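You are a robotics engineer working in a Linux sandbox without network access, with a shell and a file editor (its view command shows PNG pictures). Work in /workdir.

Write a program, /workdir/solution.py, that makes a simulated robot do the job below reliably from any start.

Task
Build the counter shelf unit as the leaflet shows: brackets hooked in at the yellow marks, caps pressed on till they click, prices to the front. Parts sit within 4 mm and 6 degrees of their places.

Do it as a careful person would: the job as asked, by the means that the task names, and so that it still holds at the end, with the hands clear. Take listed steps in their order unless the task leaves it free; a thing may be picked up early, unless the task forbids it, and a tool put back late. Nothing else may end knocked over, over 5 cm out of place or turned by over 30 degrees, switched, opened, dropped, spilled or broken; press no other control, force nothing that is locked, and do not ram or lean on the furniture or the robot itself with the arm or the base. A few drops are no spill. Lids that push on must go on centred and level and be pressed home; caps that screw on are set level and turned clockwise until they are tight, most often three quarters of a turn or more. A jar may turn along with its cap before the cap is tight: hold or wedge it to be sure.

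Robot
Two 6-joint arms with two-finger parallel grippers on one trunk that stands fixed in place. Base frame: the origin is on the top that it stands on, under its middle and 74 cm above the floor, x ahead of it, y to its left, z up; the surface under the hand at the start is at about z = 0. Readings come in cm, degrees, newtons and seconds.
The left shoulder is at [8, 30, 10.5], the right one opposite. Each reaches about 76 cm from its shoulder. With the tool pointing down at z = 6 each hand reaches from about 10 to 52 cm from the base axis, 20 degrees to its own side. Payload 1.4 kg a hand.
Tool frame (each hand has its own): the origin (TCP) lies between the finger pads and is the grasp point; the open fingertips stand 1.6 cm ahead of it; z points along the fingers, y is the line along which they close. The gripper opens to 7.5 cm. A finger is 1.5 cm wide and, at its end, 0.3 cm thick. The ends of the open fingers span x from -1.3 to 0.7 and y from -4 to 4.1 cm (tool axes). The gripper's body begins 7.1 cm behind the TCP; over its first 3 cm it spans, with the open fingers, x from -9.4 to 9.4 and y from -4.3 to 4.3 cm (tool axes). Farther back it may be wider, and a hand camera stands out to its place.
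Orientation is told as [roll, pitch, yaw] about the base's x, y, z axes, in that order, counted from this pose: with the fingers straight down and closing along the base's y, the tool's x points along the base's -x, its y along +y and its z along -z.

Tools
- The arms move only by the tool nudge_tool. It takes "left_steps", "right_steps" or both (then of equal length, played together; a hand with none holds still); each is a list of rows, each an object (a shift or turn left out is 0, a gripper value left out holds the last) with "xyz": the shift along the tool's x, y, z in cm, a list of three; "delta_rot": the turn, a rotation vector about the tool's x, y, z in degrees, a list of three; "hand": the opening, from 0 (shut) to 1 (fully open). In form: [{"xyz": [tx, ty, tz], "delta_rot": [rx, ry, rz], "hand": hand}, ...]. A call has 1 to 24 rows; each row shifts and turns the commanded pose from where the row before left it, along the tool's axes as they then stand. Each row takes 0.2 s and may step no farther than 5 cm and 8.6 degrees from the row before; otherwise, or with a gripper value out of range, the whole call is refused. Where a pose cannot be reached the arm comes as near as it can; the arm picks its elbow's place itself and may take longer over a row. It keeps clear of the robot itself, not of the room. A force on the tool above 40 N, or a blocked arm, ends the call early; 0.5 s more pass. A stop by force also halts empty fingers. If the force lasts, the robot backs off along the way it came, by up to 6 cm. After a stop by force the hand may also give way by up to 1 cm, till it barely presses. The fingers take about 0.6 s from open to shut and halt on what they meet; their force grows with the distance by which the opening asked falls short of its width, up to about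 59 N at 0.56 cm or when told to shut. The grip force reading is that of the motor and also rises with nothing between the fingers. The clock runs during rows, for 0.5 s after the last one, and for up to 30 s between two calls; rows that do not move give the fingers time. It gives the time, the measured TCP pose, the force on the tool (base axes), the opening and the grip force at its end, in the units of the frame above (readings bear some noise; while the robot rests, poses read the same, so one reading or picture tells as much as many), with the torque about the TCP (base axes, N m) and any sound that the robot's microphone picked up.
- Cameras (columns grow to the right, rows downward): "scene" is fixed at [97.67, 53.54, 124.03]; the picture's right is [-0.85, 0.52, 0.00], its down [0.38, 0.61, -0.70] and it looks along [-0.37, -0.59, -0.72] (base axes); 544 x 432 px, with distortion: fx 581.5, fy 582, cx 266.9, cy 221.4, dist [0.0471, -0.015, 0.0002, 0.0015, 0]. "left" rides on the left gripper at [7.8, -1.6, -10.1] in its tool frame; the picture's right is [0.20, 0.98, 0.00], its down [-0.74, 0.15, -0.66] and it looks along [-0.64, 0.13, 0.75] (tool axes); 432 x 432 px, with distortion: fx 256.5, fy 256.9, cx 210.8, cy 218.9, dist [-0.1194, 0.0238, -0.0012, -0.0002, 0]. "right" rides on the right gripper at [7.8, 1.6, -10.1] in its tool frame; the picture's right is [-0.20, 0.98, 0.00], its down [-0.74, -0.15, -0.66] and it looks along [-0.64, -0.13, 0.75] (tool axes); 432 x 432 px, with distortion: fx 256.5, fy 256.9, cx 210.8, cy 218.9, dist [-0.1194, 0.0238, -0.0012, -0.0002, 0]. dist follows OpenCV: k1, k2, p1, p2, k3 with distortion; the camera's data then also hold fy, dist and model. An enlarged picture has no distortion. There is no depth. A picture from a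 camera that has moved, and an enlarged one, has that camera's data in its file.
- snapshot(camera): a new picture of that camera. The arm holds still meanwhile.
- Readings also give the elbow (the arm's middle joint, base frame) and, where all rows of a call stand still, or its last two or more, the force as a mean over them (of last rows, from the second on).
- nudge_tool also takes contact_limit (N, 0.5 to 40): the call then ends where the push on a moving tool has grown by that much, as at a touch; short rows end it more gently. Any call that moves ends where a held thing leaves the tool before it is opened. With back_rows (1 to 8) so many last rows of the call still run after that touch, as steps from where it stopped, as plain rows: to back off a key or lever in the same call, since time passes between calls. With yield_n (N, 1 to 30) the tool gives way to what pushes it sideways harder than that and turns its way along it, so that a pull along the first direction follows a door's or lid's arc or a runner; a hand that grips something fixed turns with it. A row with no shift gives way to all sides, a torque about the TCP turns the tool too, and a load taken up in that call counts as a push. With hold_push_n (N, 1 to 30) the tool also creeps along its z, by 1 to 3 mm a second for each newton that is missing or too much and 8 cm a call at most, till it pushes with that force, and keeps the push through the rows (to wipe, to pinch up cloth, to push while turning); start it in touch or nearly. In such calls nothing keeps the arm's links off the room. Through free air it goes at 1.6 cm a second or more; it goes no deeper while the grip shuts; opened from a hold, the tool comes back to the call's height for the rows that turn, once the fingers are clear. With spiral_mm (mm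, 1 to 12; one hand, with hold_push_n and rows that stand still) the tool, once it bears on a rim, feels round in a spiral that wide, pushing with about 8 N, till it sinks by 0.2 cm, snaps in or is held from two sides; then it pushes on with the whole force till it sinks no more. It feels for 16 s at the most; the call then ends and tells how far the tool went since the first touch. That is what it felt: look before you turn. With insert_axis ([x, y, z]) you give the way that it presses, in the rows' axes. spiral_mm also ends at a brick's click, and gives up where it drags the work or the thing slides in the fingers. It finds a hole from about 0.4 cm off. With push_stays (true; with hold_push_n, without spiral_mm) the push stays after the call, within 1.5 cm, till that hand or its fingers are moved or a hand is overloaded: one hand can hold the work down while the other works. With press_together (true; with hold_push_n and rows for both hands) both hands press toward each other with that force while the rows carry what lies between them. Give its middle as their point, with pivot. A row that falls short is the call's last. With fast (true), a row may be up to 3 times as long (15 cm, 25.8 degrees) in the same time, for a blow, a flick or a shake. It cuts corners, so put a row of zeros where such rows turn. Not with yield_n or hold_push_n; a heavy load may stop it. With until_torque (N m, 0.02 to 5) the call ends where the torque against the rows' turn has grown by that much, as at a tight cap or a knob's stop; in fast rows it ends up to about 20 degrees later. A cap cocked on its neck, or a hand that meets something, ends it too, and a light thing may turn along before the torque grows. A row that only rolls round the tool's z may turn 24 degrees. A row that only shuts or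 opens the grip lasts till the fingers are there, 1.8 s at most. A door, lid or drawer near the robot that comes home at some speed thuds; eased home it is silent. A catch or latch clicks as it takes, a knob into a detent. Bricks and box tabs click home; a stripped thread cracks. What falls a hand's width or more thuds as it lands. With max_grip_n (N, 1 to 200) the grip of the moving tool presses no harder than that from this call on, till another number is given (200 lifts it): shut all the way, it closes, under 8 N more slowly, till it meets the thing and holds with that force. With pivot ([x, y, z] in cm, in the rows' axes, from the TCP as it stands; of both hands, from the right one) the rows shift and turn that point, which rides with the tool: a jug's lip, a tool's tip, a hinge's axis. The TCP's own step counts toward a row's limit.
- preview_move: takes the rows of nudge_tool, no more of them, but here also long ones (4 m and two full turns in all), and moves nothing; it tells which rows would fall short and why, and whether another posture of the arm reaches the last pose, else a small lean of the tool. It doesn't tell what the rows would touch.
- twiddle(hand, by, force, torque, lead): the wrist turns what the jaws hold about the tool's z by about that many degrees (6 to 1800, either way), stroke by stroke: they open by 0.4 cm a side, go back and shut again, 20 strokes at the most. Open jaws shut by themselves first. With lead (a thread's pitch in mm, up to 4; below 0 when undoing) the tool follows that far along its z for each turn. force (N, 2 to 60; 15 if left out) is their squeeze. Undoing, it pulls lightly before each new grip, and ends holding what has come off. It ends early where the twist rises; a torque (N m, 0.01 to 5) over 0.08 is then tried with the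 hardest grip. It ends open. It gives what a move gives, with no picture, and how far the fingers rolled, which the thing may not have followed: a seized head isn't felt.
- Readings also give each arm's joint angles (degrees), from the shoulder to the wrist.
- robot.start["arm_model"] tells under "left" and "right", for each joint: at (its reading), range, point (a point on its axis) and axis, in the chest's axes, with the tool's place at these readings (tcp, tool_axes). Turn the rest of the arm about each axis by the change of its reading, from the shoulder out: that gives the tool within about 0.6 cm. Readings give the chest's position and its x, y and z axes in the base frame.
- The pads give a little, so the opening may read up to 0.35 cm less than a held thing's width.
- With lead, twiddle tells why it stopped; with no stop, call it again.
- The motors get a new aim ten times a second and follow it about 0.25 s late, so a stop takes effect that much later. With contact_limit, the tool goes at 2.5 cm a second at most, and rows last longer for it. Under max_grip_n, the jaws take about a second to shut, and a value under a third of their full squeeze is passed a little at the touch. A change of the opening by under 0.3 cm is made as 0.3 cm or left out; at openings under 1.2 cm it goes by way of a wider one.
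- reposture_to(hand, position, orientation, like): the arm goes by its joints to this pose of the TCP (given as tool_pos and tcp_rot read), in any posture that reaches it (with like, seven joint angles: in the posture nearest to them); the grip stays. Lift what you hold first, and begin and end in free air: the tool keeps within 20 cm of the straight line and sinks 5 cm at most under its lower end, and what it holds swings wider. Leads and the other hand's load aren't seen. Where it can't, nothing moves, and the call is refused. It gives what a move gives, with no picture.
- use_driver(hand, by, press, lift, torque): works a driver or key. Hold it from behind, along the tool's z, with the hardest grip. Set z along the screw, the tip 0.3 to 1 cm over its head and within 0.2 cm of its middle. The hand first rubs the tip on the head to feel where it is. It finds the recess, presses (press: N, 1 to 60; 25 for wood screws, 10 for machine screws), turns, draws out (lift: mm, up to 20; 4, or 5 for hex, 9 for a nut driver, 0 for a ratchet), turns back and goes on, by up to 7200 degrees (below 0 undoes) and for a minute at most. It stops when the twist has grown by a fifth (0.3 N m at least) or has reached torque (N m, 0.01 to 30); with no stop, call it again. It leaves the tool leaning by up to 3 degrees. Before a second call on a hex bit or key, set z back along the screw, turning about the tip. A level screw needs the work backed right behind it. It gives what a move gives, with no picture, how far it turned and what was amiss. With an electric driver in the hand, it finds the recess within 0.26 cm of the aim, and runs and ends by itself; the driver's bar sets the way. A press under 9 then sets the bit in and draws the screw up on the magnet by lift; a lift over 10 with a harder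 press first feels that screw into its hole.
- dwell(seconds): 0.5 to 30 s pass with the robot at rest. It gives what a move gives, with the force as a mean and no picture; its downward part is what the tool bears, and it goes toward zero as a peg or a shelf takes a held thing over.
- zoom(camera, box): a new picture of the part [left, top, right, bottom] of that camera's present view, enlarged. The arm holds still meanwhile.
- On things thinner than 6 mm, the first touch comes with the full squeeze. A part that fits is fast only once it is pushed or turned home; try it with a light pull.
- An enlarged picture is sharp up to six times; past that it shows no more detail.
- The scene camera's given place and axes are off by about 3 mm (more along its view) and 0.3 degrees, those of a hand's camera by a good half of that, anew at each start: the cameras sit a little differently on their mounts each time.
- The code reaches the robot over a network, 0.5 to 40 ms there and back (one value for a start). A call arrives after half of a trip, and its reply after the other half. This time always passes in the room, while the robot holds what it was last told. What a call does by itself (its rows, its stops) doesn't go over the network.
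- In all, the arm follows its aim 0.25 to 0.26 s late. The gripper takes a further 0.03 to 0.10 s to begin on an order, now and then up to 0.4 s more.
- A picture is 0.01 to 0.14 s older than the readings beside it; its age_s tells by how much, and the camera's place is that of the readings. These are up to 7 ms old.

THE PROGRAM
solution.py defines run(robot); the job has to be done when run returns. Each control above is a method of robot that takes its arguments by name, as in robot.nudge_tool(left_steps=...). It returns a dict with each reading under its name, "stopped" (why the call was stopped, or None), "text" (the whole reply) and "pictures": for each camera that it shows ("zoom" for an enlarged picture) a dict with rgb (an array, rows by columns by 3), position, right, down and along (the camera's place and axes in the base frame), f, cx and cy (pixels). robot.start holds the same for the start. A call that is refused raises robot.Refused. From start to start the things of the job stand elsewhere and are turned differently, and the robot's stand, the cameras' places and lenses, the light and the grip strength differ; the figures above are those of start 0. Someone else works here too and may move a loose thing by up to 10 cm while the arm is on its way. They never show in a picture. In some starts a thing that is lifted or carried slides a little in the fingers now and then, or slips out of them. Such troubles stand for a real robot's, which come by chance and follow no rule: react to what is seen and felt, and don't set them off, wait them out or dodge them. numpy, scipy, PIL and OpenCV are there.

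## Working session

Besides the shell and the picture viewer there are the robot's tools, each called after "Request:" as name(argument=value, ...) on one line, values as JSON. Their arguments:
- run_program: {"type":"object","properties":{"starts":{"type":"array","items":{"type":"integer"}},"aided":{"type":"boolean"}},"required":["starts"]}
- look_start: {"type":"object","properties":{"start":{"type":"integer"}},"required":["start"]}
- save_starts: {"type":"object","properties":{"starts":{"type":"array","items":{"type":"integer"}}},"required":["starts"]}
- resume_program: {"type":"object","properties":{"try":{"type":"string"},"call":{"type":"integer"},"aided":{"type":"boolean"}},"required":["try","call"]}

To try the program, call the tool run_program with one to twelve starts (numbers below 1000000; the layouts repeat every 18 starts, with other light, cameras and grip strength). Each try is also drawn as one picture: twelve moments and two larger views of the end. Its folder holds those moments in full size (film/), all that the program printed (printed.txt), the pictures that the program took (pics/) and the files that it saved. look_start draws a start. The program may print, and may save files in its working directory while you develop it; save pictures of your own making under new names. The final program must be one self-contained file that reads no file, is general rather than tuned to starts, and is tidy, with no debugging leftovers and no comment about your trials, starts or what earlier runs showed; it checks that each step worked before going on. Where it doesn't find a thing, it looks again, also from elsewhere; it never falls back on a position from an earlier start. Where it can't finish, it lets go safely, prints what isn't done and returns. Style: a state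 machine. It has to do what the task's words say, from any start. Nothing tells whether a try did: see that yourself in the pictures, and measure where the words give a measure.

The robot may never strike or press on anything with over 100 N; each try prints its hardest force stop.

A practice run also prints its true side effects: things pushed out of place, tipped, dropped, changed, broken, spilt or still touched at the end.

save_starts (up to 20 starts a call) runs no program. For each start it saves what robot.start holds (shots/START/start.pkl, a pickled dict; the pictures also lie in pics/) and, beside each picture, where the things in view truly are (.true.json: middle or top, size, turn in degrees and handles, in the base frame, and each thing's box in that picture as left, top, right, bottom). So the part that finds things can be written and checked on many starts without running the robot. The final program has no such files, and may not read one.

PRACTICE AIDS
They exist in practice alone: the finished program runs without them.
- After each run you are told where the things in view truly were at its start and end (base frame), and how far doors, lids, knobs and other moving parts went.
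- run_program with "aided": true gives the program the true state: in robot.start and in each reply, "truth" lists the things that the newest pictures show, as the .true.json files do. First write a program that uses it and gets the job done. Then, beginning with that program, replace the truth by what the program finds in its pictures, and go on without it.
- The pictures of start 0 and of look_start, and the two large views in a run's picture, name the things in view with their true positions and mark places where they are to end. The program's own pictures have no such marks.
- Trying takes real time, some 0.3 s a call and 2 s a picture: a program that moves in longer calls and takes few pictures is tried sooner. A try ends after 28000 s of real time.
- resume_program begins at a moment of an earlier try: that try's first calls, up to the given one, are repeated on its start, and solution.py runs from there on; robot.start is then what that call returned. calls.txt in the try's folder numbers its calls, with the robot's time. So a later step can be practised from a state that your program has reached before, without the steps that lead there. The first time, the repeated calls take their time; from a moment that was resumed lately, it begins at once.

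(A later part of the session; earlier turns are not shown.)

```bash
cd /workdir; cat src/70_grasp.py src/72_pass.py src/25_parts.py src/20_shape.py
```

```text
# ---------------------------------------------------------------- where the parts go and how to hold them

def hook_way(z):
    return [(3.0, 0, z + 0.9), (1.15, 0, z + 0.9), (1.3, 0, z)]


# In the leaflet's order: what bears each part, and its way in the bearers' axes: in free air, just entered, seated.
UPRIGHTS = ('upright 1', 'upright 2')
STEPS = {
    **{f'upright {k + 1}': (('base',), [(-6.2, y, 5.7), (-6.2, y, 3.2), (-6.2, y, 0.6)]) for k, y in enumerate((-11, 11))},
    **{f'panel {k + 1}': (UPRIGHTS, [(-0.76, 0, 26.6), (-0.76, 0, 24.4), (-0.76, 0, 4.48 + 7 * k)]) for k in range(3)},
    **{f'cap {k + 1}': ((UPRIGHTS[k],), [(0, 0, 27.5), (0, 0, 26.15), (0, 0, 26)]) for k in range(2)},
}
for tier, height in ((1, 10.26), (2, 22.26)):
    STEPS.update({f'bracket {2 * tier - 1 + k}': ((UPRIGHTS[k],), hook_way(height)) for k in range(2)})
    STEPS[f'shelf {tier}'] = (f'bracket {2 * tier - 1}', f'bracket {2 * tier}'), [(5.6, 0, 1.9), (5.35, 0, 0.1), (5.33, 0, 0)]
    STEPS[f'rail {tier}'] = (f'shelf {tier}',), [(4.98, 0, 5.6), (4.98, 0, 3.7), (4.98, 0, 3.35)]

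LIFT = {'upright': 6, 'panel': 7.5, 'cap': 3, 'bracket': 4, 'shelf': 4, 'rail': 4}
WIDTHS = {'base': (4.5, 27, 5), 'rack': (25, 5, 4), 'upright': (2.6, 2.8, 27), 'panel': (0.3, 20.4, 7), 'cap': (2.95, 2.95, 1.5),
          'bracket': (12, 0.3, 2.14), 'shelf': (0.25, 0.25, 0.25), 'rail': (0.92, 23.6, 2.6)}  # between the pads, along each axis
SYMMETRY = {'panel': (0, 180), 'cap': range(0, 360, 15)}


def way_of(world, name):
    """The poses that a part goes through to its seat, as its bearers now stand."""
    bearers, offsets = STEPS[name]
    poses = [world.pose(bearer) for bearer in bearers]
    if len(poses) == 1:
        return np.array([poses[0] @ at(*offset) for offset in offsets])
    ends = zip(carry(poses[0], offsets), carry(poses[1], offsets))
    return np.array([axes_pose((a + b) / 2, np.cross(unit(b - a), UP), unit(b - a), UP) for a, b in ends])


def sits_right(world, name, leeway=1.0):
    miss = unscrew(inv(way_of(world, name)[-1]) @ world.pose(name))
    return norm(miss[3:]) < 0.35 * leeway and norm(miss[:2 if name.startswith('cap') else 3]) < 5 * leeway


PAD = at(0.1, 0, 0.9)  # the middle of the pads, in the tool's axes
GRIP_TORQUE = 10  # N cm that the pads bear before a part swings between them


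def pinches(points, yaws, tilts, roll=0):
    return [(*point, roll, yaw, tilt) for point in points for yaw in yaws for tilt in tilts]


class Grasps:
    """Tool poses in a part's axes: the pads at a point, the fingers rolled about x, turned about z and then tilted."""

    def __init__(self, kind, best, rows):
        shape, rows = SHAPES[kind], np.array(rows, float)
        poses = turn(0, rows[:, 3]) @ turn(2, rows[:, 4]) @ turn(1, -rows[:, 5]) @ DOWN
        poses[:, :3, 3] = rows[:, :3]
        self.kind, self.turns, poses = kind, turn(2, np.array(SYMMETRY.get(kind, [0]))), poses @ inv(PAD)
        bodies = [hand_balls('right', self.opening(T))[:-2 * len(FINGER)] for T in poses]
        clear = [(shape.distance(carry(T, body[:, :3])) - body[:, 3]).min() > 0.5 for T, body in zip(poses, bodies)]
        self.poses, self.rows = poses[clear], rows[clear]
        self.flaw = 0.004 * norm(self.rows[:, :3] - best) ** 2 + 0.0005 * np.abs(self.rows[:, 5]) + 0.003 * self.rows[:, 3]
        self.flaw += (WEIGHTS.get(kind, 0) * norm((self.rows[:, :3] - best)[:, :2]) / GRIP_TORQUE) ** 4 / 4

    def width(self, grasps):
        return np.array(WIDTHS[self.kind])[np.abs(grasps[..., :3, 1]).argmax(-1)]

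    def opening(self, grasps):
        return np.clip(1.3 * self.width(grasps) + 0.8, 1.5, 7.5)

    def room(self, world, hand, name, way, poses=None):
        """For each grasp, the room that the arm has along a way of the part, and the part's best turn about its own axis."""
        poses = self.poses if poses is None else poses
        gaps, openings = np.zeros((len(poses), len(self.turns))), self.opening(poses)
        for opening in set(openings):
            ways = np.array(way) @ self.turns[:, None] @ poses[openings == opening, None, None]
            gaps[openings == opening] = Space(world, hand, opening, [name], alone=True).room(ways)
        return gaps.max(1), self.turns[gaps.argmax(1)]


ALL_ROUND = range(-180, 180, 10)
FACE_ON = np.r_[-120:-59:10, 60:121:10]  # for a part that lies flat
GRASPS = {kind: Grasps(kind, *family) for kind, family in {
    'base': ((-6.24, 0, 3.7), pinches([(-6.24, y, 3.7) for y in (-11.5, -8, -4, 0, 4, 8, 11.5)], (90, 270), range(-60, 61, 10))),
    'rack': ((0, 8.17, 3.3), pinches([(x, 8.17, 3.3) for x in range(-9, 10, 3)], (0, 180), range(-30, 31, 15))),
    'upright': ((0, 0, 12), pinches([(0, 0, z) for z in (10, 14, 18, 22)], (0, 90, 180, 270), range(-110, 111, 10))),
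    'panel': ((0, 0, 5.9), pinches([(0, y, 5.9) for y in np.r_[-7.5:-5.5:0.25, -5:9]], (270,), np.arange(-60, 71, 7.5))
              + pinches([(0.63, y, 3.5) for y in (-4, 0, 4)], (0, 180), FACE_ON, 90)),
    'cap': ((0, 0, 1), pinches([(0, 0, 1.0)], (0,), range(-45, 61, 5))),
    'bracket': ((5, 0, -2), pinches([(x, 0, -0.8) for x in (2.5, 4, 6, 7, 8, 9, 10)] + [(2.5, 0, -2.5), (4, 0, -2.5), (5.3, 0, -2.4),
                                    (6.5, 0, -2), (2, 0, -4.2)], (0, 180), ALL_ROUND) + pinches([(10.7, 0, -0.47)], (0, 180), ALL_ROUND, 90)),
    'shelf': ((4.98, 0, 1.4), pinches([(4.98, y, 1.4) for y in (-8, -6.5, -5, -3.5, -2, 0, 2, 3.5, 5, 6.5, 8)], (90, 270), range(-50, 66, 5))),
    'rail': ((0, 0, 0), pinches([(0, y, -0.2) for y in range(-8, 9, 2)], (90, 270), range(-50, 66, 5))
             + pinches([(0, y, -1.3) for y in (-5, 0, 5)], (0, 180), FACE_ON, 90)),
}.items()}


def room_to_fit(world, hand, name, poses=None):
    start, entered, seat = way_of(world, name)
    way = [start] + [between(seat, entered, share) for share in np.arange(0, 1, 8 / norm((seat - entered)[:3, 3]))]
    return GRASPS[kind_of(name)].room(world, hand, name, way, poses)


def room_to_pick(world, hand, name, poses=None):
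    T = world.pose(name)
    return GRASPS[kind_of(name)].room(world, hand, name, [T, at(z=LIFT[kind_of(name)]) @ T], poses)


# ---------------------------------------------------------------- passing a part from hand to hand

PASSING_COST = 0.3


def cramp(room):
    """The cost of working with so little room."""
    return np.where(room > 0.1, np.exp(-2 * np.maximum(room, 0)), np.inf)


def passing_costs(grasps, hand, own, others):
    """The cost of passing a part from each of this hand's grasps to each of the other hand's."""
    mine, theirs = ([place_balls({0: hand_balls(h, grasps.opening(T))}, [T]) for T in poses]
                    for h, poses in ((hand, own), (OTHER[hand], others)))
    centres, radii = map(np.concatenate, zip(*mine))
    gaps = [((cdist(centres, balls[0]) - balls[1]).min(1) - radii).reshape(len(own), -1).min(1) for balls in theirs]
    return cramp(np.array(gaps).T - 0.3) + PASSING_COST


class Outlook:
    """For each hand and grasp, the cost of bringing a part to its seat with up to two passes between the hands."""

    def __init__(self, world, name, breadth):
        self.grasps = GRASPS[kind_of(name)]
        self.costs = {hand: cramp(room_to_fit(world, hand, name)[0]) + self.grasps.flaw for hand in SIDE}
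        for _ in range(2):
            self.costs = {hand: np.minimum(costs, self.passes(hand, self.grasps.poses, breadth)[1].min(1) + self.grasps.flaw)
                          for hand, costs in self.costs.items()}

    def passes(self, hand, own, count):
        """The other hand's best grasps, and the cost of going on by them from each of these."""
        best = np.argsort(self.costs[OTHER[hand]] + RNG.uniform(0, 0.3, len(self.grasps.poses)))[:count]
        turns = self.grasps.turns[:2]
        others = np.concatenate(turns[:, None] @ self.grasps.poses[best])
        return others, passing_costs(self.grasps, hand, own, others) + np.tile(self.costs[OTHER[hand]][best], len(turns))


def meeting_pose(world, name, grasp):
    """A pose of the held part, in free air, at which the other hand can take it by that grasp, or None."""
    giver, grasps, count = world.parent[name], GRASPS[kind_of(name)], 40000
    poses, middles = random_turns(count), RNG.uniform((20, -25, 14), (50, 25, 50), (count, 3))
    poses[:, :3, 3] = middles - poses[:, :3, :3] @ shape_of(name).middle
    holds = {giver: inv(world.value[name]), OTHER[giver]: grasp}
    ways = {hand: poses[:, None] @ np.array([T, T @ at(z=-5)]) for hand, T in holds.items()}
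    postures = {hand: world.arm(hand).posture(way) for hand, way in ways.items()}
    ease = np.min([joint_margin(q).min(1) for q in postures.values()], 0)
    best = np.argsort(0.2 * middles[:, 2] - np.minimum(ease, 20))[:200]
    room = np.min([Space(world, hand, grasps.opening(holds[hand]), [name] * (hand != giver), alone=True).room(way[best], 4)
                   for hand, way in ways.items()], 0)
    for k in best[room > max(room.max() - 1, 1.5)]:
        (a, a_radii), (b, b_radii) = (
            place_balls(arm_balls(hand, grasps.opening(holds[hand])), world.arm(hand).links(q[k, 0])) for hand, q in postures.items())
        both = a_radii[:, None] + b_radii
        if (cdist(a, b) - both - 1.5 * (both > 5)).min() > 0.3:
            return poses[k]
    return None


def mirrored(outline):
    return [(s * a, b) for s in (-1, 1) for a, b in outline]


def base_shape():
    y, z, socket = (-13.46, 13.46), (0, 5.06), (-7.68, -4.72)
    ridge = [box((-8.48, socket[0]), y, z), box((socket[1], -4), y, z), box(socket, y, (0, 4.8))]
    ridge += [box(socket, span, z) for span in ((y[0], -12.59), (-9.41, 9.41), (12.59, y[1]))]
    plate = box((-4, 8.48), y, (0, 2.53))
    return Shape([plate] + ridge, blocks=[plate, box((-8.5, -4), y, z)])


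def upright_shape():
    y, z = (-1.4, 1.4), (0, 26)
    spigot = np.r_[ring(0.445, 26), ring(0.445, 26.75), ring(0.3, 26.9)]
    marks = [(np.array([(1.3, s * a, h + b) for a, b in ((0.47, 0), (1.12, 0), (1.12, 1.88), (0.47, 1.88))]), np.eye(3)[0])
             for s in (-1, 1) for h in (6.56, 9.56, 18.56, 21.56)]
    return Shape([box((-0.56, 1.3), y, z), box((-1.3, -0.96), y, z), box((-0.96, -0.56), (-0.7, 0.7), z), spigot], marks,
                 [box((-1.3, 1.3), y, z), spigot])


def bracket_shape():
    y = (-0.15, 0.15)
    solids = [prism([(0, 0), (9, 0), (9, -1.54), (1.9, -5.2), (0, -5.2)], 1, y),
              box((9, 11.06), y, (-1.54, 0)), box((10.58, 11.06), y, (0, 0.6))]
    for z in (0, -3):
        head = [(-0.39, 0), (-0.88, 0), (-1.03, -0.15), (-1.03, -1.17), (-0.85, -1.36), (-0.53, -1.36), (-0.39, -1.05)]
        solids += [box((-0.39, 0), y, (z - 0.66, z)), prism(np.add(head, (0, z)), 1, y)]
    return Shape(solids, blocks=[box((-1, 4), y, (-5.2, 0)), box((4, 7), y, (-3.8, 0)), box((7, 11), y, (-2, 0)), solids[2]])


def shelf_shape():
    plate = box((-5.1, 5.1), (-12.4, 12.4), (0, 0.24))
    lip = prism([(4.85, 0.24), (5.1, 0.24), (5.1, 2.3), (5.0, 2.45), (4.95, 2.45), (4.85, 2.3)], 1, (-12.15, 12.15))
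    sides = [box((-5.1, 5.1), (s * 12.15, s * 12.4), (0.24, 2.44)) for s in (-1, 1)]
    ribs = [prism(mirrored([(10.67, 0), (10.67, -0.3), (10.2, -0.8)]), 0, (-4.57, -2.97)), box((3.02, 4.2), (-8.6, 8.6), (-0.8, 0))]
    return Shape([plate, lip, *sides, *ribs])


def tray_shape():
    solids = [box((-1.6, 11.56), (-13.24, 13.75), (0, 0.49)), box((9.57, 11.37), (-13.04, 2.95), (0.49, 4.2)),
              box((-0.8, 3.9), (-13.04, 2.95), (0.49, 1.1))]
    cheeks = [box((9.57, 11.37), 1.16 - 4.2 * k + s * np.array((0.24, 0.6)), (4.2, 5)) for k in range(4) for s in (-1, 1)]
    return Shape(solids + cheeks, blocks=solids)


# Each part has its front towards x. The rack holds uprights, panels and rails, the tray brackets, the board shelves.
SHAPES = {
    'base': base_shape(),
    'upright': upright_shape(),
    'panel': Shape([prism(mirrored([(9.9, 0), (10.2, 0.3), (10.2, 6.7), (9.9, 7)]), 0, (-0.15, 0.15))]),
    'cap': Shape([np.r_[ring(1.47, 0), ring(1.47, 1.43)]]),
    'bracket': bracket_shape(),
    'shelf': shelf_shape(),
    'rail': Shape([box((-0.46, 0.46), (-11.79, 11.79), (-2.6, 0))]),
    'rack': Shape([box((-12.5, 12.5), (-10.53, 5.66), (0, 2)), box((-12.5, 12.5), (5.66, 10.68), (0, 4))]),
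    'tray': tray_shape(),
    'board': Shape([box((-12.2, 12.2), (-12.95, 12.95), (0, 0.65))]),
    'leaflet': Shape([prism([(0, 0), (-15.1, 26.2), (-15.35, 26.05), (-0.3, 0)], 1, (-21.2, 21.2))],
                     blocks=[box((-20, -k), (-21.2, 21.2), (0, 1.75 * k + 1.75)) for k in range(15)]),
    'pole': Shape([box((-30, x), (-y, y), (0, z)) for x, y, z in ((5.5, 5.5, 5), (3.5, 4, 12), (1, 3, 18), (-1, 3, 90))]),
    'mount': Shape([box((-3.8, 3.8), (-10, 10), (0, 0.5))], blocks=[box((-3.8, 3.8), (-11, 11), (0, 6.5))]),
    'clutter': Shape([box((-15, 15), (0, 30), (0, 11))]),
    'wall': Shape([box((-25, -19), (-150, 150), (0, 100)), box((-19, 13), (-150, 150), (74, 100))]),
}
WEIGHTS = {'upright': 2.6, 'panel': 0.7, 'cap': 0.1, 'bracket': 0.5, 'shelf': 1.5, 'rail': 0.3}  # newtons
HOMES = {'upright 1': ('rack', at(2, 8.28, 0.4)), 'upright 2': ('rack', at(-8, 8.28, 0.4)),
         **{f'panel {k + 1}': ('rack', at(0, -2.24 - 3.3 * k, 0.4) @ turn(2, 90)) for k in range(3)},
         **{f'rail {k + 1}': ('rack', at(0, 1.08 + 3.2 * k, 2.98) @ turn(2, 90)) for k in range(2)},
         **{f'bracket {k + 1}': ('tray', at(0, 1.16 - 4.2 * k, 5.8)) for k in range(4)},
         **{f'shelf {k + 1}': ('board', at(6.2 - 12.4 * k, 0, 1.45)) for k in range(2)}}


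def kind_of(name):
    return name.split()[0]


def shape_of(name):
    return SHAPES[kind_of(name)]


# ---------------------------------------------------------------- shapes of things

def box(x, y, z):
    return np.array(list(itertools.product(x, y, z)), float)


def prism(outline, axis, span):
    """A convex outline drawn out along an axis."""
    return np.concatenate([np.insert(np.array(outline, float), axis, v, axis=1) for v in span])


def ring(radius, z, count=24):
    a = np.arange(count) * 2 * np.pi / count
    return np.c_[radius * np.cos(a), radius * np.sin(a), np.full(count, z)]


class Shape:
    """A union of convex solids, with points along its outer edges and round its painted marks."""
    STEP = 0.1

    def __init__(self, solids, marks=(), blocks=None):
        self.corners = np.concatenate(solids)
        self.low, self.high = self.corners.min(0), self.corners.max(0)
        self.middle = (self.low + self.high) / 2
        self.bounds = box(*zip(self.low, self.high))
        self.blocks = [(s.min(0), s.max(0)) for s in blocks or solids]
        self.extent = box(*zip(np.min(self.blocks, (0, 1)), np.max(self.blocks, (0, 1))))
        self.planes = [np.unique(ConvexHull(s).equations.round(5), axis=0) for s in solids]
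        edges = [edge for s, planes in zip(solids, self.planes) for edge in self.edges_of(s, planes)]
        edges += [(a, b, face, face) for outline, face in marks for a, b in zip(outline, np.roll(outline, 1, 0))]
        rows = []
        for number, (a, b, first, second) in enumerate(edges):
            count = max(int(norm(b - a) / self.STEP), 1)
            k = np.arange(count)
            rows.append(np.c_[a + np.outer((k + 0.5) / count, b - a), np.tile(np.r_[unit(b - a), first, second, number], (count, 1)),
                              k - count // 2, (np.minimum(k, count - 1 - k) + 0.5) * norm(b - a) / count])
        rows = np.concatenate(rows)
        points, first, second = rows[:, :3], rows[:, 6:9], rows[:, 9:12]
        blunt = (first * second).sum(1)[:, None]
        buried = np.zeros(len(rows), bool)
        for face, other in ((first, second), (second, first)):
            buried |= self.contains(points + 0.03 * unit(other - blunt * face) - 0.002 * face)
        rows = rows[~buried | (blunt[:, 0] > 0.9999)]
        self.points, self.tangents, self.faces = rows[:, :3], rows[:, 3:6], rows[:, 6:12].reshape(-1, 2, 3)
        self.edge, self.rank, self.inset = rows[:, 12].astype(int), rows[:, 13].astype(int), rows[:, 14]
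        blunt = (self.faces[:, 0] * self.faces[:, 1]).sum(1)
        self.rounded = (blunt > 0.85) & (blunt < 0.9999)
        self.outward = unit(self.faces.sum(1))

    @staticmethod
    def edges_of(corners, planes):
        on = np.abs(corners @ planes[:, :3].T + planes[:, 3]) < 1e-3
        for i, j in zip(*np.nonzero(np.triu(on.astype(int) @ on.T, 1) == 2)):
            yield (corners[i], corners[j], *planes[on[i] & on[j], :3])

    def contains(self, points):
        return np.any([(points @ p[:, :3].T + p[:, 3]).max(1) < 1e-4 for p in self.planes], axis=0)

    def distance(self, points):
        """How far points lie outside the shape's blocks."""
        outs = [np.maximum(low - points, points - high) for low, high in self.blocks]
        return np.min([norm(out.clip(0)) + out.max(-1).clip(None, 0) for out in outs], axis=0)

    def hides(self, eye, points):
        """Which of the points this shape hides from the eye (all in the shape's own axes)."""
        rays = points - eye + 1e-9
        a, b = (self.low - eye) / rays, (self.high - eye) / rays
        near = np.flatnonzero(np.minimum(a, b).max(1).clip(0) < np.maximum(a, b).min(1).clip(None, 1))
        hidden = np.zeros(len(points), bool)
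        for planes in self.planes:
            if not len(near):
                break
            slope = rays[near] @ planes[:, :3].T + 1e-12
            t = -(planes[:, :3] @ eye + planes[:, 3]) / slope
            hit = np.where(slope < 0, t, 0).max(1) < np.where(slope > 0, t, 1).min(1)
            hidden[near[hit]] = True
            near = near[~hit]
        return hidden

    def facing(self, eye):
        """Edge points on the eye's side; of rounded surfaces, only those on the outline."""
        front = np.einsum('nkc,nc->nk', self.faces, eye - self.points) > 0
        return np.where(self.rounded, front[:, 0] != front[:, 1], front.any(1))
```

```bash
cd /workdir; cat src/40_vision.py src/80_hands.py; cat dev/har.py dev/ck.py dev/rec.py dev/aid.py dev/ed.py
```

```text
# ---------------------------------------------------------------- fitting shapes to pictures

class View:
    """A picture, with the lens that took it."""

    def __init__(self, camera, picture):
        self.camera, self.rgb = camera, picture['rgb']
        self.image = cv2.GaussianBlur(self.rgb.astype(np.float32), (0, 0), 0.7)
        self.size = np.array(self.rgb.shape[1::-1])
        self.focal = np.array([picture['f'], picture.get('fy', picture['f'])])
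        self.centre = np.array([picture['cx'], picture['cy']])
        self.dist = np.zeros(5) if picture.get('dist') is None else np.array(picture['dist'])
        smooth = cv2.blur(self.image, (1, 7))
        self.grain = max(np.median(norm(smooth[:, 2:] - smooth[:, :-2])) / 2, 0.15)

    def pixels(self, points):
        """Pixels of points in the camera's axes; far outside the picture for what lies out of sight."""
        flat = points[..., :2] / np.maximum(points[..., 2:], 1e-3)
        x, y = np.moveaxis(flat.clip(-3, 3), -1, 0)
        k1, k2, p1, p2, k3 = self.dist
        r = x * x + y * y
        scale = np.where(r < 1.6 * norm(self.size / 2 / self.focal) ** 2, 1 + r * (k1 + r * (k2 + r * k3)), 1)
        return np.stack([x * scale + 2 * p1 * x * y + p2 * (r + 2 * x * x),
                         y * scale + 2 * p2 * x * y + p1 * (r + 2 * y * y)], -1) * self.focal + self.centre

    def shows(self, pixels, rim=4):
        return ((pixels > rim) & (pixels < self.size - 1 - rim)).all(-1)

    def colours(self, pixels):
        pixels = pixels.astype(np.float32)
        return cv2.remap(self.image, pixels[..., 0], pixels[..., 1], cv2.INTER_LINEAR, borderMode=cv2.BORDER_REPLICATE)

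    def steps_across(self, pixels, normals, reach):
        """The clearest steps of colour along each normal: their offsets in pixels and their weights."""
        offsets = np.arange(-reach - 2, reach + 3)
        line = pixels[:, None] + offsets[:, None] * normals[:, None]
        along = (normals[:, ::-1] * (1, -1))[:, None]
        profile = np.mean([self.colours(line + t * along) for t in (-3, -1.5, 0, 1.5, 3)], axis=0)
        slope = norm(profile[:, 2:] - profile[:, :-2]) / 2
        before, here, after = slope[:, :-2], slope[:, 1:-1], slope[:, 2:]
        strength = np.maximum(here - 2.5 * self.grain, 0) * ((here > before) & (here >= after))
        weights = strength / (strength + 2 * self.grain + 0.01 * profile[:, 2:-2].mean(2))
        places = offsets[2:-2] + (0.5 * (after - before) / np.maximum(2 * here - before - after, 1e-6)).clip(-1, 1)
        best = np.argsort(-weights, axis=1)[:, :min(2 + reach // 5, 8)]
        return np.take_along_axis(places, best, 1), np.take_along_axis(weights, best, 1)


class Outline:
    """The visible edge points of some things in a view, and how far each moves across its edge per unknown."""

    def __init__(self, world, view, names, spacing=6):
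        camera, camera_twists = world.frame(view.camera)
        eye, back, rows, self.twists = camera[:3, 3], inv(camera), [], []
        for number, name in enumerate(names):
            shape, (T, twists) = shape_of(name), world.frame(name)
            k = np.flatnonzero(shape.facing(carry(inv(T), eye)))
            pixels = view.pixels(carry(back @ T, shape.points[k]))
            run = view.pixels(carry(back @ T, shape.points[k] + Shape.STEP * shape.tangents[k])) - pixels
            stride = 2 ** np.round(np.log2(spacing / (norm(run) + 1e-3))).clip(0, 8)
            long_enough = (shape.inset[k] * norm(run) / Shape.STEP > 2) | name.startswith('cap')
            keep = view.shows(pixels) & (shape.rank[k] % stride == 0) & long_enough
            k = k[keep]
            rows.append(np.c_[carry(T, shape.points[k]), carry(T, shape.points[k] + 0.02 * shape.outward[k]), pixels[keep],
                              unit(run[keep])[:, ::-1] * (1, -1), np.full(len(k), number), shape.edge[k]])
            self.twists.append(twists - camera_twists)
        rows = np.concatenate(rows)
        rows = rows[~world.hidden(eye, rows[:, 3:6])]
        self.points, self.pixels, self.normals = rows[:, :3], rows[:, 6:8], rows[:, 8:10]
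        self.owner, self.edge = rows[:, 10].astype(int), rows[:, 11].astype(int)
        self.pull = np.stack([((view.pixels(carry(back, self.points + 0.01 * e)) - self.pixels) * self.normals).sum(1) / 0.01
                              for e in np.eye(3)], 1)
        moments = np.c_[np.cross(self.points, self.pull), self.pull]
        self.slopes = np.concatenate([moments[self.owner == n] @ twists for n, twists in enumerate(self.twists)])
        _, which, counts = np.unique(self.owner * 10000 + self.edge, return_inverse=True, return_counts=True)
        self.blur = np.hypot(1.0, 0.025 * norm(self.pull))
        self.variance = 0.3 ** 2 + (0.2 ** 2 + (0.015 * norm(self.pull)) ** 2) * np.maximum(counts[which] / 2, 1)
        self.say = np.zeros(len(rows))  # the few points on a long thing's ends count nearly as much as those on its sides
        for number in set(self.owner):
            normals = self.normals[self.owner == number]
            self.say[self.owner == number] = (normals @ inv(normals.T @ normals + (12 + 0.05 * len(normals)) * np.eye(2)) * normals).sum(1)


def fit(world, views, names, others=()):
    """Fit the edges of some things, and of others round them, to the views. Give both groups' shares of edges met."""
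    before = dict(world.value)
    values, vectors = np.linalg.eigh(world.cov)
    root = vectors * np.sqrt(values.clip(0))
    state = np.zeros(len(root))
    for stage in range(3):
        outlines = [(view, Outline(world, view, [*names, *others], 6 if stage else 10)) for view in views]
        outlines = [(view, o) for view, o in outlines if len(o.points)]
        if sum(len(o.points) for _, o in outlines) < 8:
            return np.zeros(2)
        slopes, blur, variance, say, owner = (np.concatenate([getattr(o, key) for _, o in outlines])
                                              for key in ('slopes', 'blur', 'variance', 'say', 'owner'))
        say = say[:, None] * np.c_[owner < len(names), owner >= len(names)]
        say /= say.sum(0) + 0.02
        slopes = slopes @ root
        values, basis = np.linalg.eigh(slopes.T @ (slopes / variance[:, None]))
        basis = basis[:, values >= min(0.01, values.max())]
        slopes = slopes @ basis
        doubt = np.percentile(norm(slopes), 80)
        reach = int(np.clip(3 * doubt + 3, 5, (90, 10, 5)[stage]))
        places, weights = map(np.concatenate, zip(*[view.steps_across(o.pixels, o.normals, reach) for view, o in outlines]))
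        origin = basis.T @ state
        count = (32, 4, 1)[stage]
        steps = RNG.normal(size=(count, len(origin))) * (np.arange(count) > 3)[:, None]
        widths = reach / 3 * 0.5 ** (np.arange(count) % 4)
        for shrink in (1, 1, 0.7, 0.5, 0.35, 0.25, 0.15, 0.1, 0, 0, 0):
            width = np.maximum(widths[:, None] * shrink, blur)
            misses = places - (steps @ slopes.T)[..., None]
            nearness = weights * np.exp(-0.5 * (misses / width[..., None]) ** 2)
            match = nearness.max(2)
            aims = places[np.arange(len(places)), nearness.argmax(2)]
            trust = match / (match + 0.25) / (variance * width / blur)
            info = (slopes.T * trust[:, None]) @ slopes + np.eye(len(origin))
            steps = np.linalg.solve(info, ((trust * aims) @ slopes - origin)[..., None])[..., 0]
        best = np.argmax(match @ say.sum(1) * min(len(places), 200) - 0.5 * ((steps + origin) ** 2).sum(1))
        state = state + basis @ steps[best]
        world.value = dict(before)
        world.shift(root @ state)
    gain = root @ basis
    world.cov = world.cov - gain @ (np.eye(len(origin)) - np.linalg.inv(info[best])) @ gain.T
    return (match[best] > 0.15) @ say


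def is_missing(world, view, names):
    """Whether a view lacks the edges that some things should show in it."""
    outline = Outline(world, view, names, 3)
    if len(outline.points) <= 10:
        return False
    places, weights = view.steps_across(outline.pixels, outline.normals, 3)
    return ((weights * (np.abs(places) < 1.2)).max(1) > 0.15).mean() < 0.55


def recognise(world, views, names, others=(), doubt=lambda: None, guesses=((),), need=0.7):
    """Fit under one guess after the other, till the edges are met. A later guess must do clearly better to be taken."""
    before, best, record = (world.value, world.cov), None, 0.0
    for guess in guesses:
        world.value, world.cov = dict(before[0]), before[1].copy()
        doubt(*guess)
        own, rest = fit(world, views, names, others)
        if own >= need and own + rest > record + 0.07:
            best, record = (world.value, world.cov), own + rest
            if own > 0.88 and not 0 < rest < 0.8:
                break
    world.value, world.cov = best or before
    return best is not None


# ---------------------------------------------------------------- handling things

MATES = {'upright': box((-1.3, 1.3), (-1.4, 1.4), (0,)), 'panel': box((0,), (-10, 10), (0,)), 'cap': box((0,), (0,), (0,)),
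         'bracket': box((-1,), (0,), (-0.5, -3.5)), 'shelf': box((-4, 4), (-11, 11), (0,)), 'rail': box((0,), (-11, 11), (-2.6,))}
EFFORTS = ((0.4, 0.2), (0.6, 0.35), (0.7, 0.5), (1.5, 0.3), (3, 0.3))  # newtons of push, and width of feeling round
DRAG = {'base': 13, 'rack': 4}
RELIEF = {'base': 11 * UP, 'rack': 0 * UP}  # the hand bears part of the heavy base's weight


class Hands(Eyes):
    """What the hands can do with a thing."""

    def __init__(self, robot):
        super().__init__(robot)
        self.tried, self.failed = [], []  # hand and grasp: the latest one, and those that led to trouble

    def distrust(self, hand, grasps):
        """How much each of the grasps is like those that have led to trouble."""
        marks = np.array([(0, 0, 0, 1), (8, 0, -10, 1)]).T
        return sum(np.exp(-(((grasps - grasp) @ marks) ** 2).sum((1, 2)) / 30) for other, grasp in self.failed if other == hand)

    def move_to(self, hand, T):
        self.travel(hand, self.world.arm(hand).posture(T))

    def set_fingers(self, hand, opening):
        """Open or shut the empty fingers, where they meet nothing."""
        world = self.world
        if abs(opening - world.opening[hand]) > 0.25:
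            if min(Space(world, hand, width).gap(world.posture(hand)) for width in np.linspace(world.opening[hand], opening, 5)) < 1:
                self.rest(hand)
            self.grip(hand, opening)

    def reach(self, hand, name, grasp, opening=None):
        """Bring the fingers to a thing, looking at it on the way. They keep to the side that has more room."""
        world, self.tried = self.world, [(hand, grasp)]
        self.set_fingers(hand, GRASPS[kind_of(name)].opening(grasp) if opening is None else opening)
        aims = grasp @ np.array([at(y=side) for side in (0, -0.25, 0.25)])
        aim = aims[Space(world, hand, ignore=[name]).gap(world.arm(hand).posture(world.pose(name) @ aims), 0.7).argmax()]
        approach = inv(world.pose(name)) @ way_out(world, hand, world.pose(name) @ aim)
        self.move_to(hand, world.pose(name) @ approach)
        self.look(name, [hand, 'scene'], size=0.7)
        self.settle(hand, world.pose(name) @ between(aim, approach, 0.5), within=0.12)
        self.look(name, [hand], size=0.7)
        self.settle(hand, world.pose(name) @ between(aim, approach, 0.5), within=0.2)
        for shake in (0, 1, 1):
            self.glide(hand, world.pose(name) @ aim, 0.25 - 0.22 * shake, shake=shake)
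            if norm((world.pose(hand) - world.pose(name) @ aim)[:3, 3]) < 0.3 + 0.3 * shake:
                return
        raise Trouble(f'the {hand} fingers do not get to the {name}')

    def holds(self, hand, name, grasp):
        width = GRASPS[kind_of(name)].width(grasp)
        return max(width - 0.4, 0.1) < self.world.opening[hand] < width + 0.3

    def take_hold(self, hand, name, grasp):
        self.grip(hand, 0)
        if not self.holds(hand, name, grasp):
            raise Trouble(f'the {hand} hand did not get the {name}')

    def let_go(self, hand):
        """Stop pushing, open and draw back."""
        self.relax(hand)
        self.grip(hand, min(1.3 * self.world.opening[hand] + 1.3, 7.5))
        self.glide(hand, way_out(self.world, hand, self.world.pose(hand)))

    def slide(self, hand, name, way):
        """Slide a thing over the table through these poses, pushing as hard as its friction turns out to need."""
        world, shape, drag = self.world, shape_of(name), DRAG[name]
        hold, feet = inv(world.pose(name)) @ world.pose(hand), shape.bounds[::2]
        for goal in way:
            for _ in range(6):
                moves = carry(goal, feet) - carry(world.pose(name), feet)
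                if norm(moves).max() < 1.0:
                    break
                push = np.mean([force_at(foot, drag * unit(move)) for foot, move in zip(carry(goal, feet), moves)], 0)
                self.glide(hand, goal @ hold, push=push + force_at((goal @ hold @ PAD)[:3, 3], RELIEF[name]))
                T = flat(world.pose(hand) @ inv(hold))
                world.value[name] = at(*((world.pose(hand) - T @ hold) @ PAD)[:2, 3]) @ T
                lag = ((carry(goal, feet) - carry(world.pose(name), feet)) * unit(moves)).sum(1).mean()
                drag = np.clip(drag + 1.5 * lag, 1, DRAG[name] + 10)
            else:
                raise Trouble(f'the {name} does not slide')
        world.loosen(name, spread(0, 2, 0.5, 0))

    def slider(self, name, way, poses, opening=5):
        """The hand and grasp that take a thing farthest along a way, and how many of its poses they reach."""
        world, options = self.world, []
        moving = [name] + world.riders(name)
        forces = DRAG[name] * unit(np.diff([T[:3, 3] for T in way], axis=0)) + RELIEF[name]
        for hand in SIDE:
            arm, body = world.arm(hand), Space(world, hand, opening, self.kit() + ['leaflet'], alone=True, floor=-10)
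            body.arm = RECKONED[hand]  # the robot refuses orders that would take it into itself
            room = Space(world, hand, opening, moving, alone=True).room((np.array(way)[:, None] @ poses)[:, :, None])
            room[0] = Space(world, hand, 1.4 * opening, [name], alone=True).room(way[0] @ poses[:, None])
            plain, orders, harder = (np.array([strained(arm, T @ poses, size * force) for T, force in zip(way, [forces[0], *forces])])
                                     for size in (0, 1, 1.5))
            room[0] = np.minimum(room[0], body.gap(plain[0]) + 0.4)
            strain = np.abs(orders - plain).max(-1)
            fine = np.minimum.accumulate((room > 0.4) & (strain < MOST_STRAIN) & [body.clearance(q) > 0.3 for q in orders])
            room = np.minimum(room, [body.gap(q) + 1 for q in harder]) + RNG.uniform(0, 0.5, len(poses))
            merit = fine.sum(0) * 0.6 ** self.distrust(hand, poses) + ((0.4 * room - 0.1 * strain) * fine).sum(0) / fine.sum(0).clip(1)
            options.append((merit.max(), hand, poses[merit.argmax()], fine.sum(0)[merit.argmax()]))
< truncated lines 255-316 >
...(1, 1, 0.1, 0.1))
        self.let_go(hand)
# development harness: logging, checkpoints, resume
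import lib
from aid import *
import traceback
OPT=dict(truth=False,stop=lambda job,state:False,fits=True,moves=True,recover=True)
class Count:
    def __init__(s,robot,n): s.__dict__.update(robot=robot,n=n,truth={})
    def __getattr__(s,k):
        f=getattr(s.robot,k)
        if k in('start','Refused'): return f
        def g(**kw):
            s.n+=1;r=f(**kw)
            if k in('zoom','snapshot'):
                t=r.get('truth') or [];s.truth[s.n]=s.__dict__['last']=t if isinstance(t,list) else t.get('things',[])
            extra=[l[:200] for l in r['text'].split('\n') if l and 'joints allow' not in l and 'stop' not in l[:8] and not l.startswith(('time_s','left_','right_','chest','truth','picture'))] if k not in('zoom','snapshot') else []
            if r['stopped'] or extra: print('  !',s.n,r['stopped'],extra)
            return r
        return g
J=[None]
def f2(v): return ' '.join('%.2f'%x for x in np.ravel(v))
SAID={}
def terr(w,truth):
    E={}
    for t in truth:
        N=[n for n in w.things() if kind_of(n)==KIND.get(t['name'])]
        if N and 'centre' in t:
            D={n:carry(w.pose(n),MID[kind_of(n)])-t['centre'] for n in N};n=min(D,key=lambda n:norm(D[n]))
            if n not in E or norm(D[n])>norm(E[n][0]): E[n]=D[n],t
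    return E
def audit(s,truth,name=None):
    for n,(e,t) in terr(s.world,truth).items():
        if norm(e)>(.5 if n==name else .8) and norm(e-SAID.get(n,0))>.5: print('Truth',s.robot.n,n,'in '+str(s.world.parent[n]),'off by',e.round(1),'at',t['centre'],'tilt',t.get('tilt'));SAID[n]=e
        elif norm(e)<.4: SAID.pop(n,None)
def patch():
    fit0,rec0=lib.fit,lib.recognise;S=[]
    def fit(*a,**k): S.append(fit0(*a,**k));return S[-1]
    fs=lambda:' '.join('%.0f/%.0f'%tuple(100*x) if x[1] else '%.0f'%(100*x[0]) for x in S)
    def recognise(w,views,names,*a,**kw):
        S.clear();w0=copy.deepcopy(w);who=names[0] if len(names)==1 else views[0].camera;before=w.pose(who);ok=rec0(w,views,names,*a,**kw);n=J[0].robot.n
        if OPT.get('quiet') or not S: return ok
        if len(names)==1 or S and ((len(S)>1 and S[0][0]) or 0<S[0][0]<.8) or OPT.get('all'): print('  see',n,who,fs(),'moved '+f2(unscrew(inv(before)@w.pose(who))) if ok else 'FAILED')
        if OPT['fits'] and (len(names)==1 or n<45): tile([overlay(w,v,kit(w),1.3) for v in views],3,'v%03d.jpg'%n)
        return ok
    lib.fit,lib.recognise=fit,recognise
    g0=Rig.glide
    def glide(s,hand,T,*a,**kw):
        r=g0(s,hand,T,*a,**kw);E=s.world.pose(hand)
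        if OPT['moves'] and sys._getframe(1).f_code.co_name not in OPT.get('mute',('settle','slide','back_up','let_go','advance','seat')): print('   gl',s.robot.n,sys._getframe(1).f_code.co_name,hand[0],'err',f2((E-T)[:3,3]),'|',f2(T[:3,:3]@unscrew(inv(T)@E)[:3]),'F',wrench(s,hand)[:3].round(),'' if kw.get('push') is None else kw['push'][3:].round(1))
        if sys._getframe(1).f_code.co_name in('advance','seat'): show(s,sys._getframe(1).f_code.co_name[:3])
        return r
    f0=Hands.feel
    def feel(s,n,g,d,F,W): f0(s,n,g,d,F,W);show(s,'w%.2f'%W)
    Hands.feel=feel
    def show(s,lab):
            n=s.todo[0];print('   ',lab,s.robot.n,'F%.1f'%norm(s.push.get(s.world.parent[n],np.zeros(6))[3:]),'part',f2(unscrew(inv(way_of(s.world,n)[-1])@s.world.pose(n))[[3,4,5]]),'|',' '.join('%.1f'%x for x in unscrew(inv(way_of(s.world,n)[-1])@s.world.pose(n))[:3]))
    Rig.glide=glide
    l0=Eyes.look
    def look(s,name,cameras,points=None,size=1.):
        n=s.robot.n;w=copy.deepcopy(s.world);w.cov=w.cov.astype(np.float32);t=time.process_time()
        try: l0(s,name,cameras,points,size)
        finally: audit(s,[t for k in range(n+1,s.robot.n+1) for t in s.robot.truth.get(k,[])],name);pickle.dump(dict(w=w,name=name,cameras=cameras,size=size,n=n,truth=[s.robot.truth.pop(k,None) for k in range(n+1,s.robot.n+1)],state=sys._getframe(1).f_code.co_name,cpu=time.process_time()-t),open('l%04d.pkl'%n,'wb'))
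    Eyes.look=look
    k0=Eyes.take_stock
    def take_stock(s):
        k0(s);audit(s,s.robot.last)
        if s.stage=='calibrate' and s.robot.last:
            E=terr(s.world,s.robot.last);e=np.array([x[0] for x in E.values()]);print('  cal',e.mean(0).round(2),'worst',list(E)[norm(e).argmax()],norm(e).max().round(2))
            for h in SIDE: print('  cal',h,s.world.value[h+' zeros'].round(1),unscrew(inv(RECKONED[h].foot)@s.world.value[h+' foot']).round(1))
    Eyes.take_stock=take_stock
    p0=Rig.grip
    def grip(s,hand,o):
        p0(s,hand,o)
        if o==0: print('  grip',s.robot.n,hand,s.world.opening[hand],s.reply[hand+'_grasp_force'])
    Rig.grip=grip
    s0=Eyes.search
    def search(s,cam,members,*a):
        S.clear();r=s0(s,cam,members,*a);n=next(iter(members));print('  search',s.robot.n,cam,n,fs()[:60],xyy(s.world.pose(n)) if r else 'NONE');return r
    Eyes.search=search
    fp0=Eyes.find_part
    def find_part(s,n):
        S.clear();r=fp0(s,n);T=s.world.pose(n);print('Find',s.robot.n,n,r,fs()[:60],carry(T,MID[kind_of(n)]).round(1),'tilt %.0f'%np.degrees(np.arccos(min(T[2,2],1))));audit(s,s.robot.truth.get(s.robot.n-1,[]),n);return r
    Eyes.find_part=find_part
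    r0=Hands.reach
    def reach(s,hand,name,grasp,*a,**k):
        G=GRASPS[kind_of(name)];print('  reach',hand,name,G.rows[np.abs(G.poses-grasp).sum((1,2)).argmin()],s.world.arm(hand).posture(s.world.pose(name)@grasp).round());return r0(s,hand,name,grasp,*a,**k)
    Hands.reach=reach
def key(reply): return 'st_%.1f_%s.pkl'%(reply['time_s'],'_'.join('%.0f'%v for v in reply['right_tool_pos']))
def go(robot,**opt):
    OPT.update(opt);patch()
    if robot.start['time_s']>0:
        if 'resume' not in OPT:
            for d in sorted(glob.glob('/workdir/runs/*_start*'))[::-1]:
                for l in open(d+'/calls.txt') if glob.glob(d+'/c0_*') else []:
                    p=l.split()
                    if len(p)>2 and p[1]=='%.1f'%robot.start['time_s'] and 'resume' not in OPT:
                        for f in glob.glob(f'{d}/c{p[0]}_*_{OPT.get("at","")}*.pkl'):
                            if norm(np.array(pickle.load(open(f,'rb'))[0]['reply']['right_tool_pos'])-robot.start['right_tool_pos'])<.1: OPT['resume']=d.split('/')[-1],int(p[0])
                if 'resume' in OPT: break
        f=glob.glob('/workdir/runs/%s/**/c%d_*.pkl'%OPT['resume'],recursive=True);f=sorted(f,key=lambda x:int(x.split('_')[-2]))[OPT.get('nth',-1)]
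        job=Job.__new__(Job);d,name,n=pickle.load(open(f,'rb'));job.__dict__.update(d);job.robot=Count(robot,n);state=getattr(job,OPT.get('state',name))
        print('resumed',f,robot.start['time_s'],job.reply['time_s']);job.take(robot.start)
    else:
        job=Job(Count(robot,0));state=job.survey
        if OPT['truth']: Job.find_kit=lambda s:from_truth(s.world,which(robot))
    J[0]=job;k=0;seen=[]
    if 'first' in OPT: OPT['first'](job)
    while state:
        k+=1;print('==',job.robot.n,state.__name__,job.todo[:1],'t%.0f cpu%.0f'%(job.reply['time_s'],time.process_time()),flush=True)
        d={a:b for a,b in job.__dict__.items() if a!='robot'};d['reply']={a:b for a,b in job.reply.items() if a!='pictures'}
        for v in job.lens.values(): v.rgb=v.image=None
        pickle.dump((d,state.__name__,job.robot.n),open('c%d_%d_%s.pkl'%(job.robot.n,k,state.__name__.replace('_','')),'wb'))
        seen.append((state.__name__,len(job.todo)))
        if OPT['stop'](job,state.__name__): break
        try: state=job.attempt(state) if OPT['recover'] else state()
        except Exception: print('FAILED',[(f.name,f.lineno) for f in traceback.extract_tb(sys.exc_info()[2])][1:],repr(sys.exc_info()[1]));break
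    print('END',job.todo,job.faults)
    if 'last' in OPT: OPT['last'](job)
import sys
from aid import *
def ck(run,call,nth=-1):
    f=sorted(glob.glob(f'/workdir/runs/{run}*/c{call}_*.pkl'),key=lambda x:int(x.split('_')[-2]))[nth]
    job=Job.__new__(Job);job.__dict__.update(pickle.load(open(f,'rb'))[0]);upgrade(job.world);return job
from t22 import *
from t24mid import MID
MID['base']=(0,0,2.55)
_P={}
def pics(run):
    if run not in _P:
        calls=[int(l.split()[0]) for l in open(f'/workdir/runs/{run}/calls.txt') if l.split()[-1] in('zoom','snapshot')]
        fs=sorted((f for f in glob.glob(f'/workdir/runs/{run}/pics/*.png') if '/000_' not in f),key=lambda f:int(f.split('/')[-1].split('_')[0]))
        assert len(calls)==len(fs),(len(calls),len(fs));_P[run]=dict(zip(calls,fs))
    return _P[run]
def view(run,call,cam):
    f=pics(run)[call];p=json.load(open(f[:-3]+'json'));p['rgb']=np.array(Image.open(f).convert('RGB'));v=View(cam+' camera',p);v.given=campose(p);return v
def looks(run):
    for f in sorted(glob.glob(f'/workdir/runs/{run}/l[0-9]*.pkl')):
        d=pickle.load(open(f,'rb'));d['w'].cov=d['w'].cov.astype(float);upgrade(d['w']);yield d
def to_truth(w,truth):
    for root in [n for n in kit(w) if w.parent[n] is None]:
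        A,B,Y=[],[],[]
        for n in [root]+w.riders(root):
            T=[t for t in truth if KIND.get(t['name'])==kind_of(n)]
            if T:
                p=carry(w.pose(n),MID[kind_of(n)]);t=min(T,key=lambda t:norm(t['centre']-p))
                if norm(t['centre']-p)<1.7: A.append(p[0]+1j*p[1]);B.append(t['centre'][0]+1j*t['centre'][1]);Y.append((t['yaw']-yaw_of(w.pose(n))+45)%90-45)
        if not A: w.value.pop(root) if not w.riders(root) else None;continue
        A,B=np.array(A),np.array(B);a=np.angle(((B-B.mean())*(A-A.mean()).conj()).sum()+30*np.exp(1j*np.radians(Y[0])))
        w.value[root]=at(B.mean().real,B.mean().imag)@turn(2,np.degrees(a))@at(-A.mean().real,-A.mean().imag)@w.value[root]
# development only: a world from the true places
from lib import *
KIND={'shelf unit base':'base','slotted upright':'upright','back panel':'panel','shelf bracket':'bracket','small shelf':'shelf','price rail':'rail','post cap':'cap'}
def truth_things(start):
    out=[]
    for c in ('scene','left','right'):
        for t in json.load(open(f'/workdir/shots/{start%18}/pics/000_{c}.true.json'))['things']:
            if t['name'] in KIND and not any(u['centre']==t['centre'] for u in out): out.append(t)
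    return out
LEAF=[(-1.7,1.9,-1.6),(0,.7,-.5),(-3.3,-1.9,-.7),(1.4,-.5,-.1),(1,-.8,-1.1),(1.1,-1.8,-.2),(-1,2,-3.5),(-1.1,.3,1.2),(3.2,-.6,-1),(1.1,-1.6,1.4),(-2.5,2,-1.9),(-1.3,.6,.3),(-2.6,2.5,4),(-3.1,1.9,-6.7),(-1,-1.1,-2.6),(-1.6,2.9,2.5),(-3,.4,-.5),(-4.3,-1.9,-5.4)]
def from_truth(w,start):
    T={}
    for t in truth_things(start): T.setdefault(KIND[t['name']],[]).append(at(*t['centre'][:2])@turn(2,t['yaw']-90))
    for k in T: T[k].sort(key=lambda M:-M[1,3])
    w.put('base',T['base'][0],spread(0,.3,.05,0))
    w.put('rack',T['panel'][-1]@turn(2,-90)@at(0,9),spread(0,.3,.1,0))
    w.put('tray',T['bracket'][-1]@at(-5,11.35),spread(0,.3,.1,0))
    w.put('board',T['shelf'][0]@at(-6.2),spread(0,.3,.1,0))
    for n,(par,H) in HOMES.items(): w.put(n,H,spread(1,.3,.05,.02),par)
    for k,M in enumerate((T.get('cap',[])*2)[:2]): w.put(f'cap {k+1}',M@at(z=.5),spread(0,0,.1,0))
    K=w.pose('rack')@at(-8.7,-26.6);K=at(*K[:2,3])
    for n,M in dict(leaflet=K@at(-9.5,-36)@at(*LEAF[start%18][:2])@turn(2,LEAF[start%18][2]),pole=at(),clutter=K@at(10,62),wall=at(),**{'mount '+h:flat(RECKONED[h].foot) for h in SIDE}).items(): w.put(n,M,np.zeros(6))
MID={'base':(0,0,2.55),'upright':(0,0,13.5),'panel':(0,0,3.5),'cap':(0,0,0.8),'bracket':(5,0,-2.3),'shelf':(0,0,0.8),'rail':(0,0,-1.3),'rack':(0,.07,2)}
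KIND['panel and post holder']='rack'
def upgrade(w):
    for h in SIDE:
        if h+' foot' not in w.value:
            w.put(h+' foot',RECKONED[h].foot,np.zeros(6));e=w.value.pop(h+' error');s=w.slot.pop(h+' error').start
            w.value[h+' zeros'],w.value[h+' bend']=e[:6],e[6:];w.slot[h+' zeros'],w.slot[h+' bend']=slice(s,s+6),slice(s+6,s+14)
    return w
def kit(w): return [n for n in w.things() if kind_of(n) not in ('leaflet','pole','clutter','wall','mount')]
def lookq(rig,h,space,tgt,dist,rng,n=3000,margin=7,clear=4):
    d=unit(rng.normal(size=(n,3)));d[:,2]=np.abs(d[:,2]);eye=tgt+d*dist
    x=unit(np.cross(d,rng.normal(size=(n,3))));T=np.tile(np.eye(4),(n,1,1));T[:,:3,0]=x;T[:,:3,2]=-d;T[:,:3,1]=np.cross(-d,x);T[:,:3,3]=eye
    q=posture(T@turn(0,-20)@inv(HAND_CAMERA[h]),h);q=q[joint_margin(q)>margin][:200]
    if len(q): q=q[space.clearance(q,clear)>=clear]
    return q
def which(robot):
    p=robot.start['pictures']['scene']['position']
    return min(range(18),key=lambda s:norm(p-pickle.load(open(f'/workdir/shots/{s}/start.pkl','rb'))['pictures']['scene']['position']))
def world(st):
    s=pickle.load(open(f'/workdir/shots/{st}/start.pkl','rb'));w=Rig(type('R',(),{'start':s})).world;from_truth(w,st);return w
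def poly(name,T):
    s=shape_of(name);return carry(T,[(s.low[0],s.low[1],0),(s.high[0],s.low[1],0),(s.high[0],s.high[1],0),(s.low[0],s.high[1],0)])[:,:2]
def draw(w,name='',s=3,way=()):
    im=np.full((75*s,120*s,3),255,np.uint8)
    px=lambda P:np.c_[(25-P[:,1])*s,(65-P[:,0])*s].astype(np.int32)
    for T in way: cv2.polylines(im,[px(poly('base',T))],True,(200,200,255),1,cv2.LINE_AA)
    for n in w.things():
        if n not in('wall','clutter'): cv2.polylines(im,[px(poly(n,w.pose(n)))],True,(0,0,200) if n=='base' else (0,0,0),1,cv2.LINE_AA)
    cv2.fillPoly(im,[px(carry(w.pose('base'),[(-7.5,-12.4,0),(-4.9,-12.4,0),(-4.9,12.4,0),(-7.5,12.4,0)]))],(0,0,200));cv2.putText(im,name,(5,15),0,.45,(200,0,0))
    return im
def xyy(T): return '(%.1f %.1f %.1f)'%(T[0,3],T[1,3],yaw_of(T))
def wrench(rig,h): return np.r_[rig.reply[h+'_contact_force'],rig.reply[h+'_ft_torque']]
def why(w,h,T,opening,ignore=()):
    s=Space(w,h,opening,ignore,alone=True);q=s.arm.posture(T);c,r=place_balls(s.balls,s.arm.links(q))
    lab=[(k,tuple(b[:3].round(1).tolist())) for k,B in s.balls.items() for b in B]
    o=sorted((round(float((d:=shape_of(n).distance(carry(inv(w.pose(n)),c))-r).min()),2),n,lab[d.argmin()]) for n in w.things() if n not in ignore and w.parent[n]!=h)
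    return q.round(),round(float(joint_margin(q))),o[:2]
def built(st,upto,site=None):
    S={}
    for c in 'abcd': S.update(pickle.load(open(f'/workdir/tmp/site{c}.pkl','rb')))
    w=world(st);site=S[st][0] if site is None else site;sh=shifts_needed(w,site[None])[0];w.value['base']=site
    for (n,d),s in zip(ASIDE.items(),sh): w.value[n]=w.value[n]@at(*np.multiply(d,min(s,4)))
    for name in STEPS:
        if name==upto: break
        w.value[name],w.parent[name]=way_of(w,name)[-1],None
    return w
import glob
def sub(mod,*pairs):
    f=glob.glob(f'/workdir/src/{mod}*')[0] if mod[0].isdigit() else '/workdir/'+mod
    s=open(f).read()
    for a,b in zip(pairs[::2],pairs[1::2]):
        if isinstance(a,tuple):
            i=s.index(a[0]);j=s.index(a[1],i+1) if a[1] else len(s);s=s[:i]+b+s[j:]
        else:
            assert s.count(a)==1,(s.count(a),a);s=s.replace(a,b)
    open(f,'w').write(s)
```

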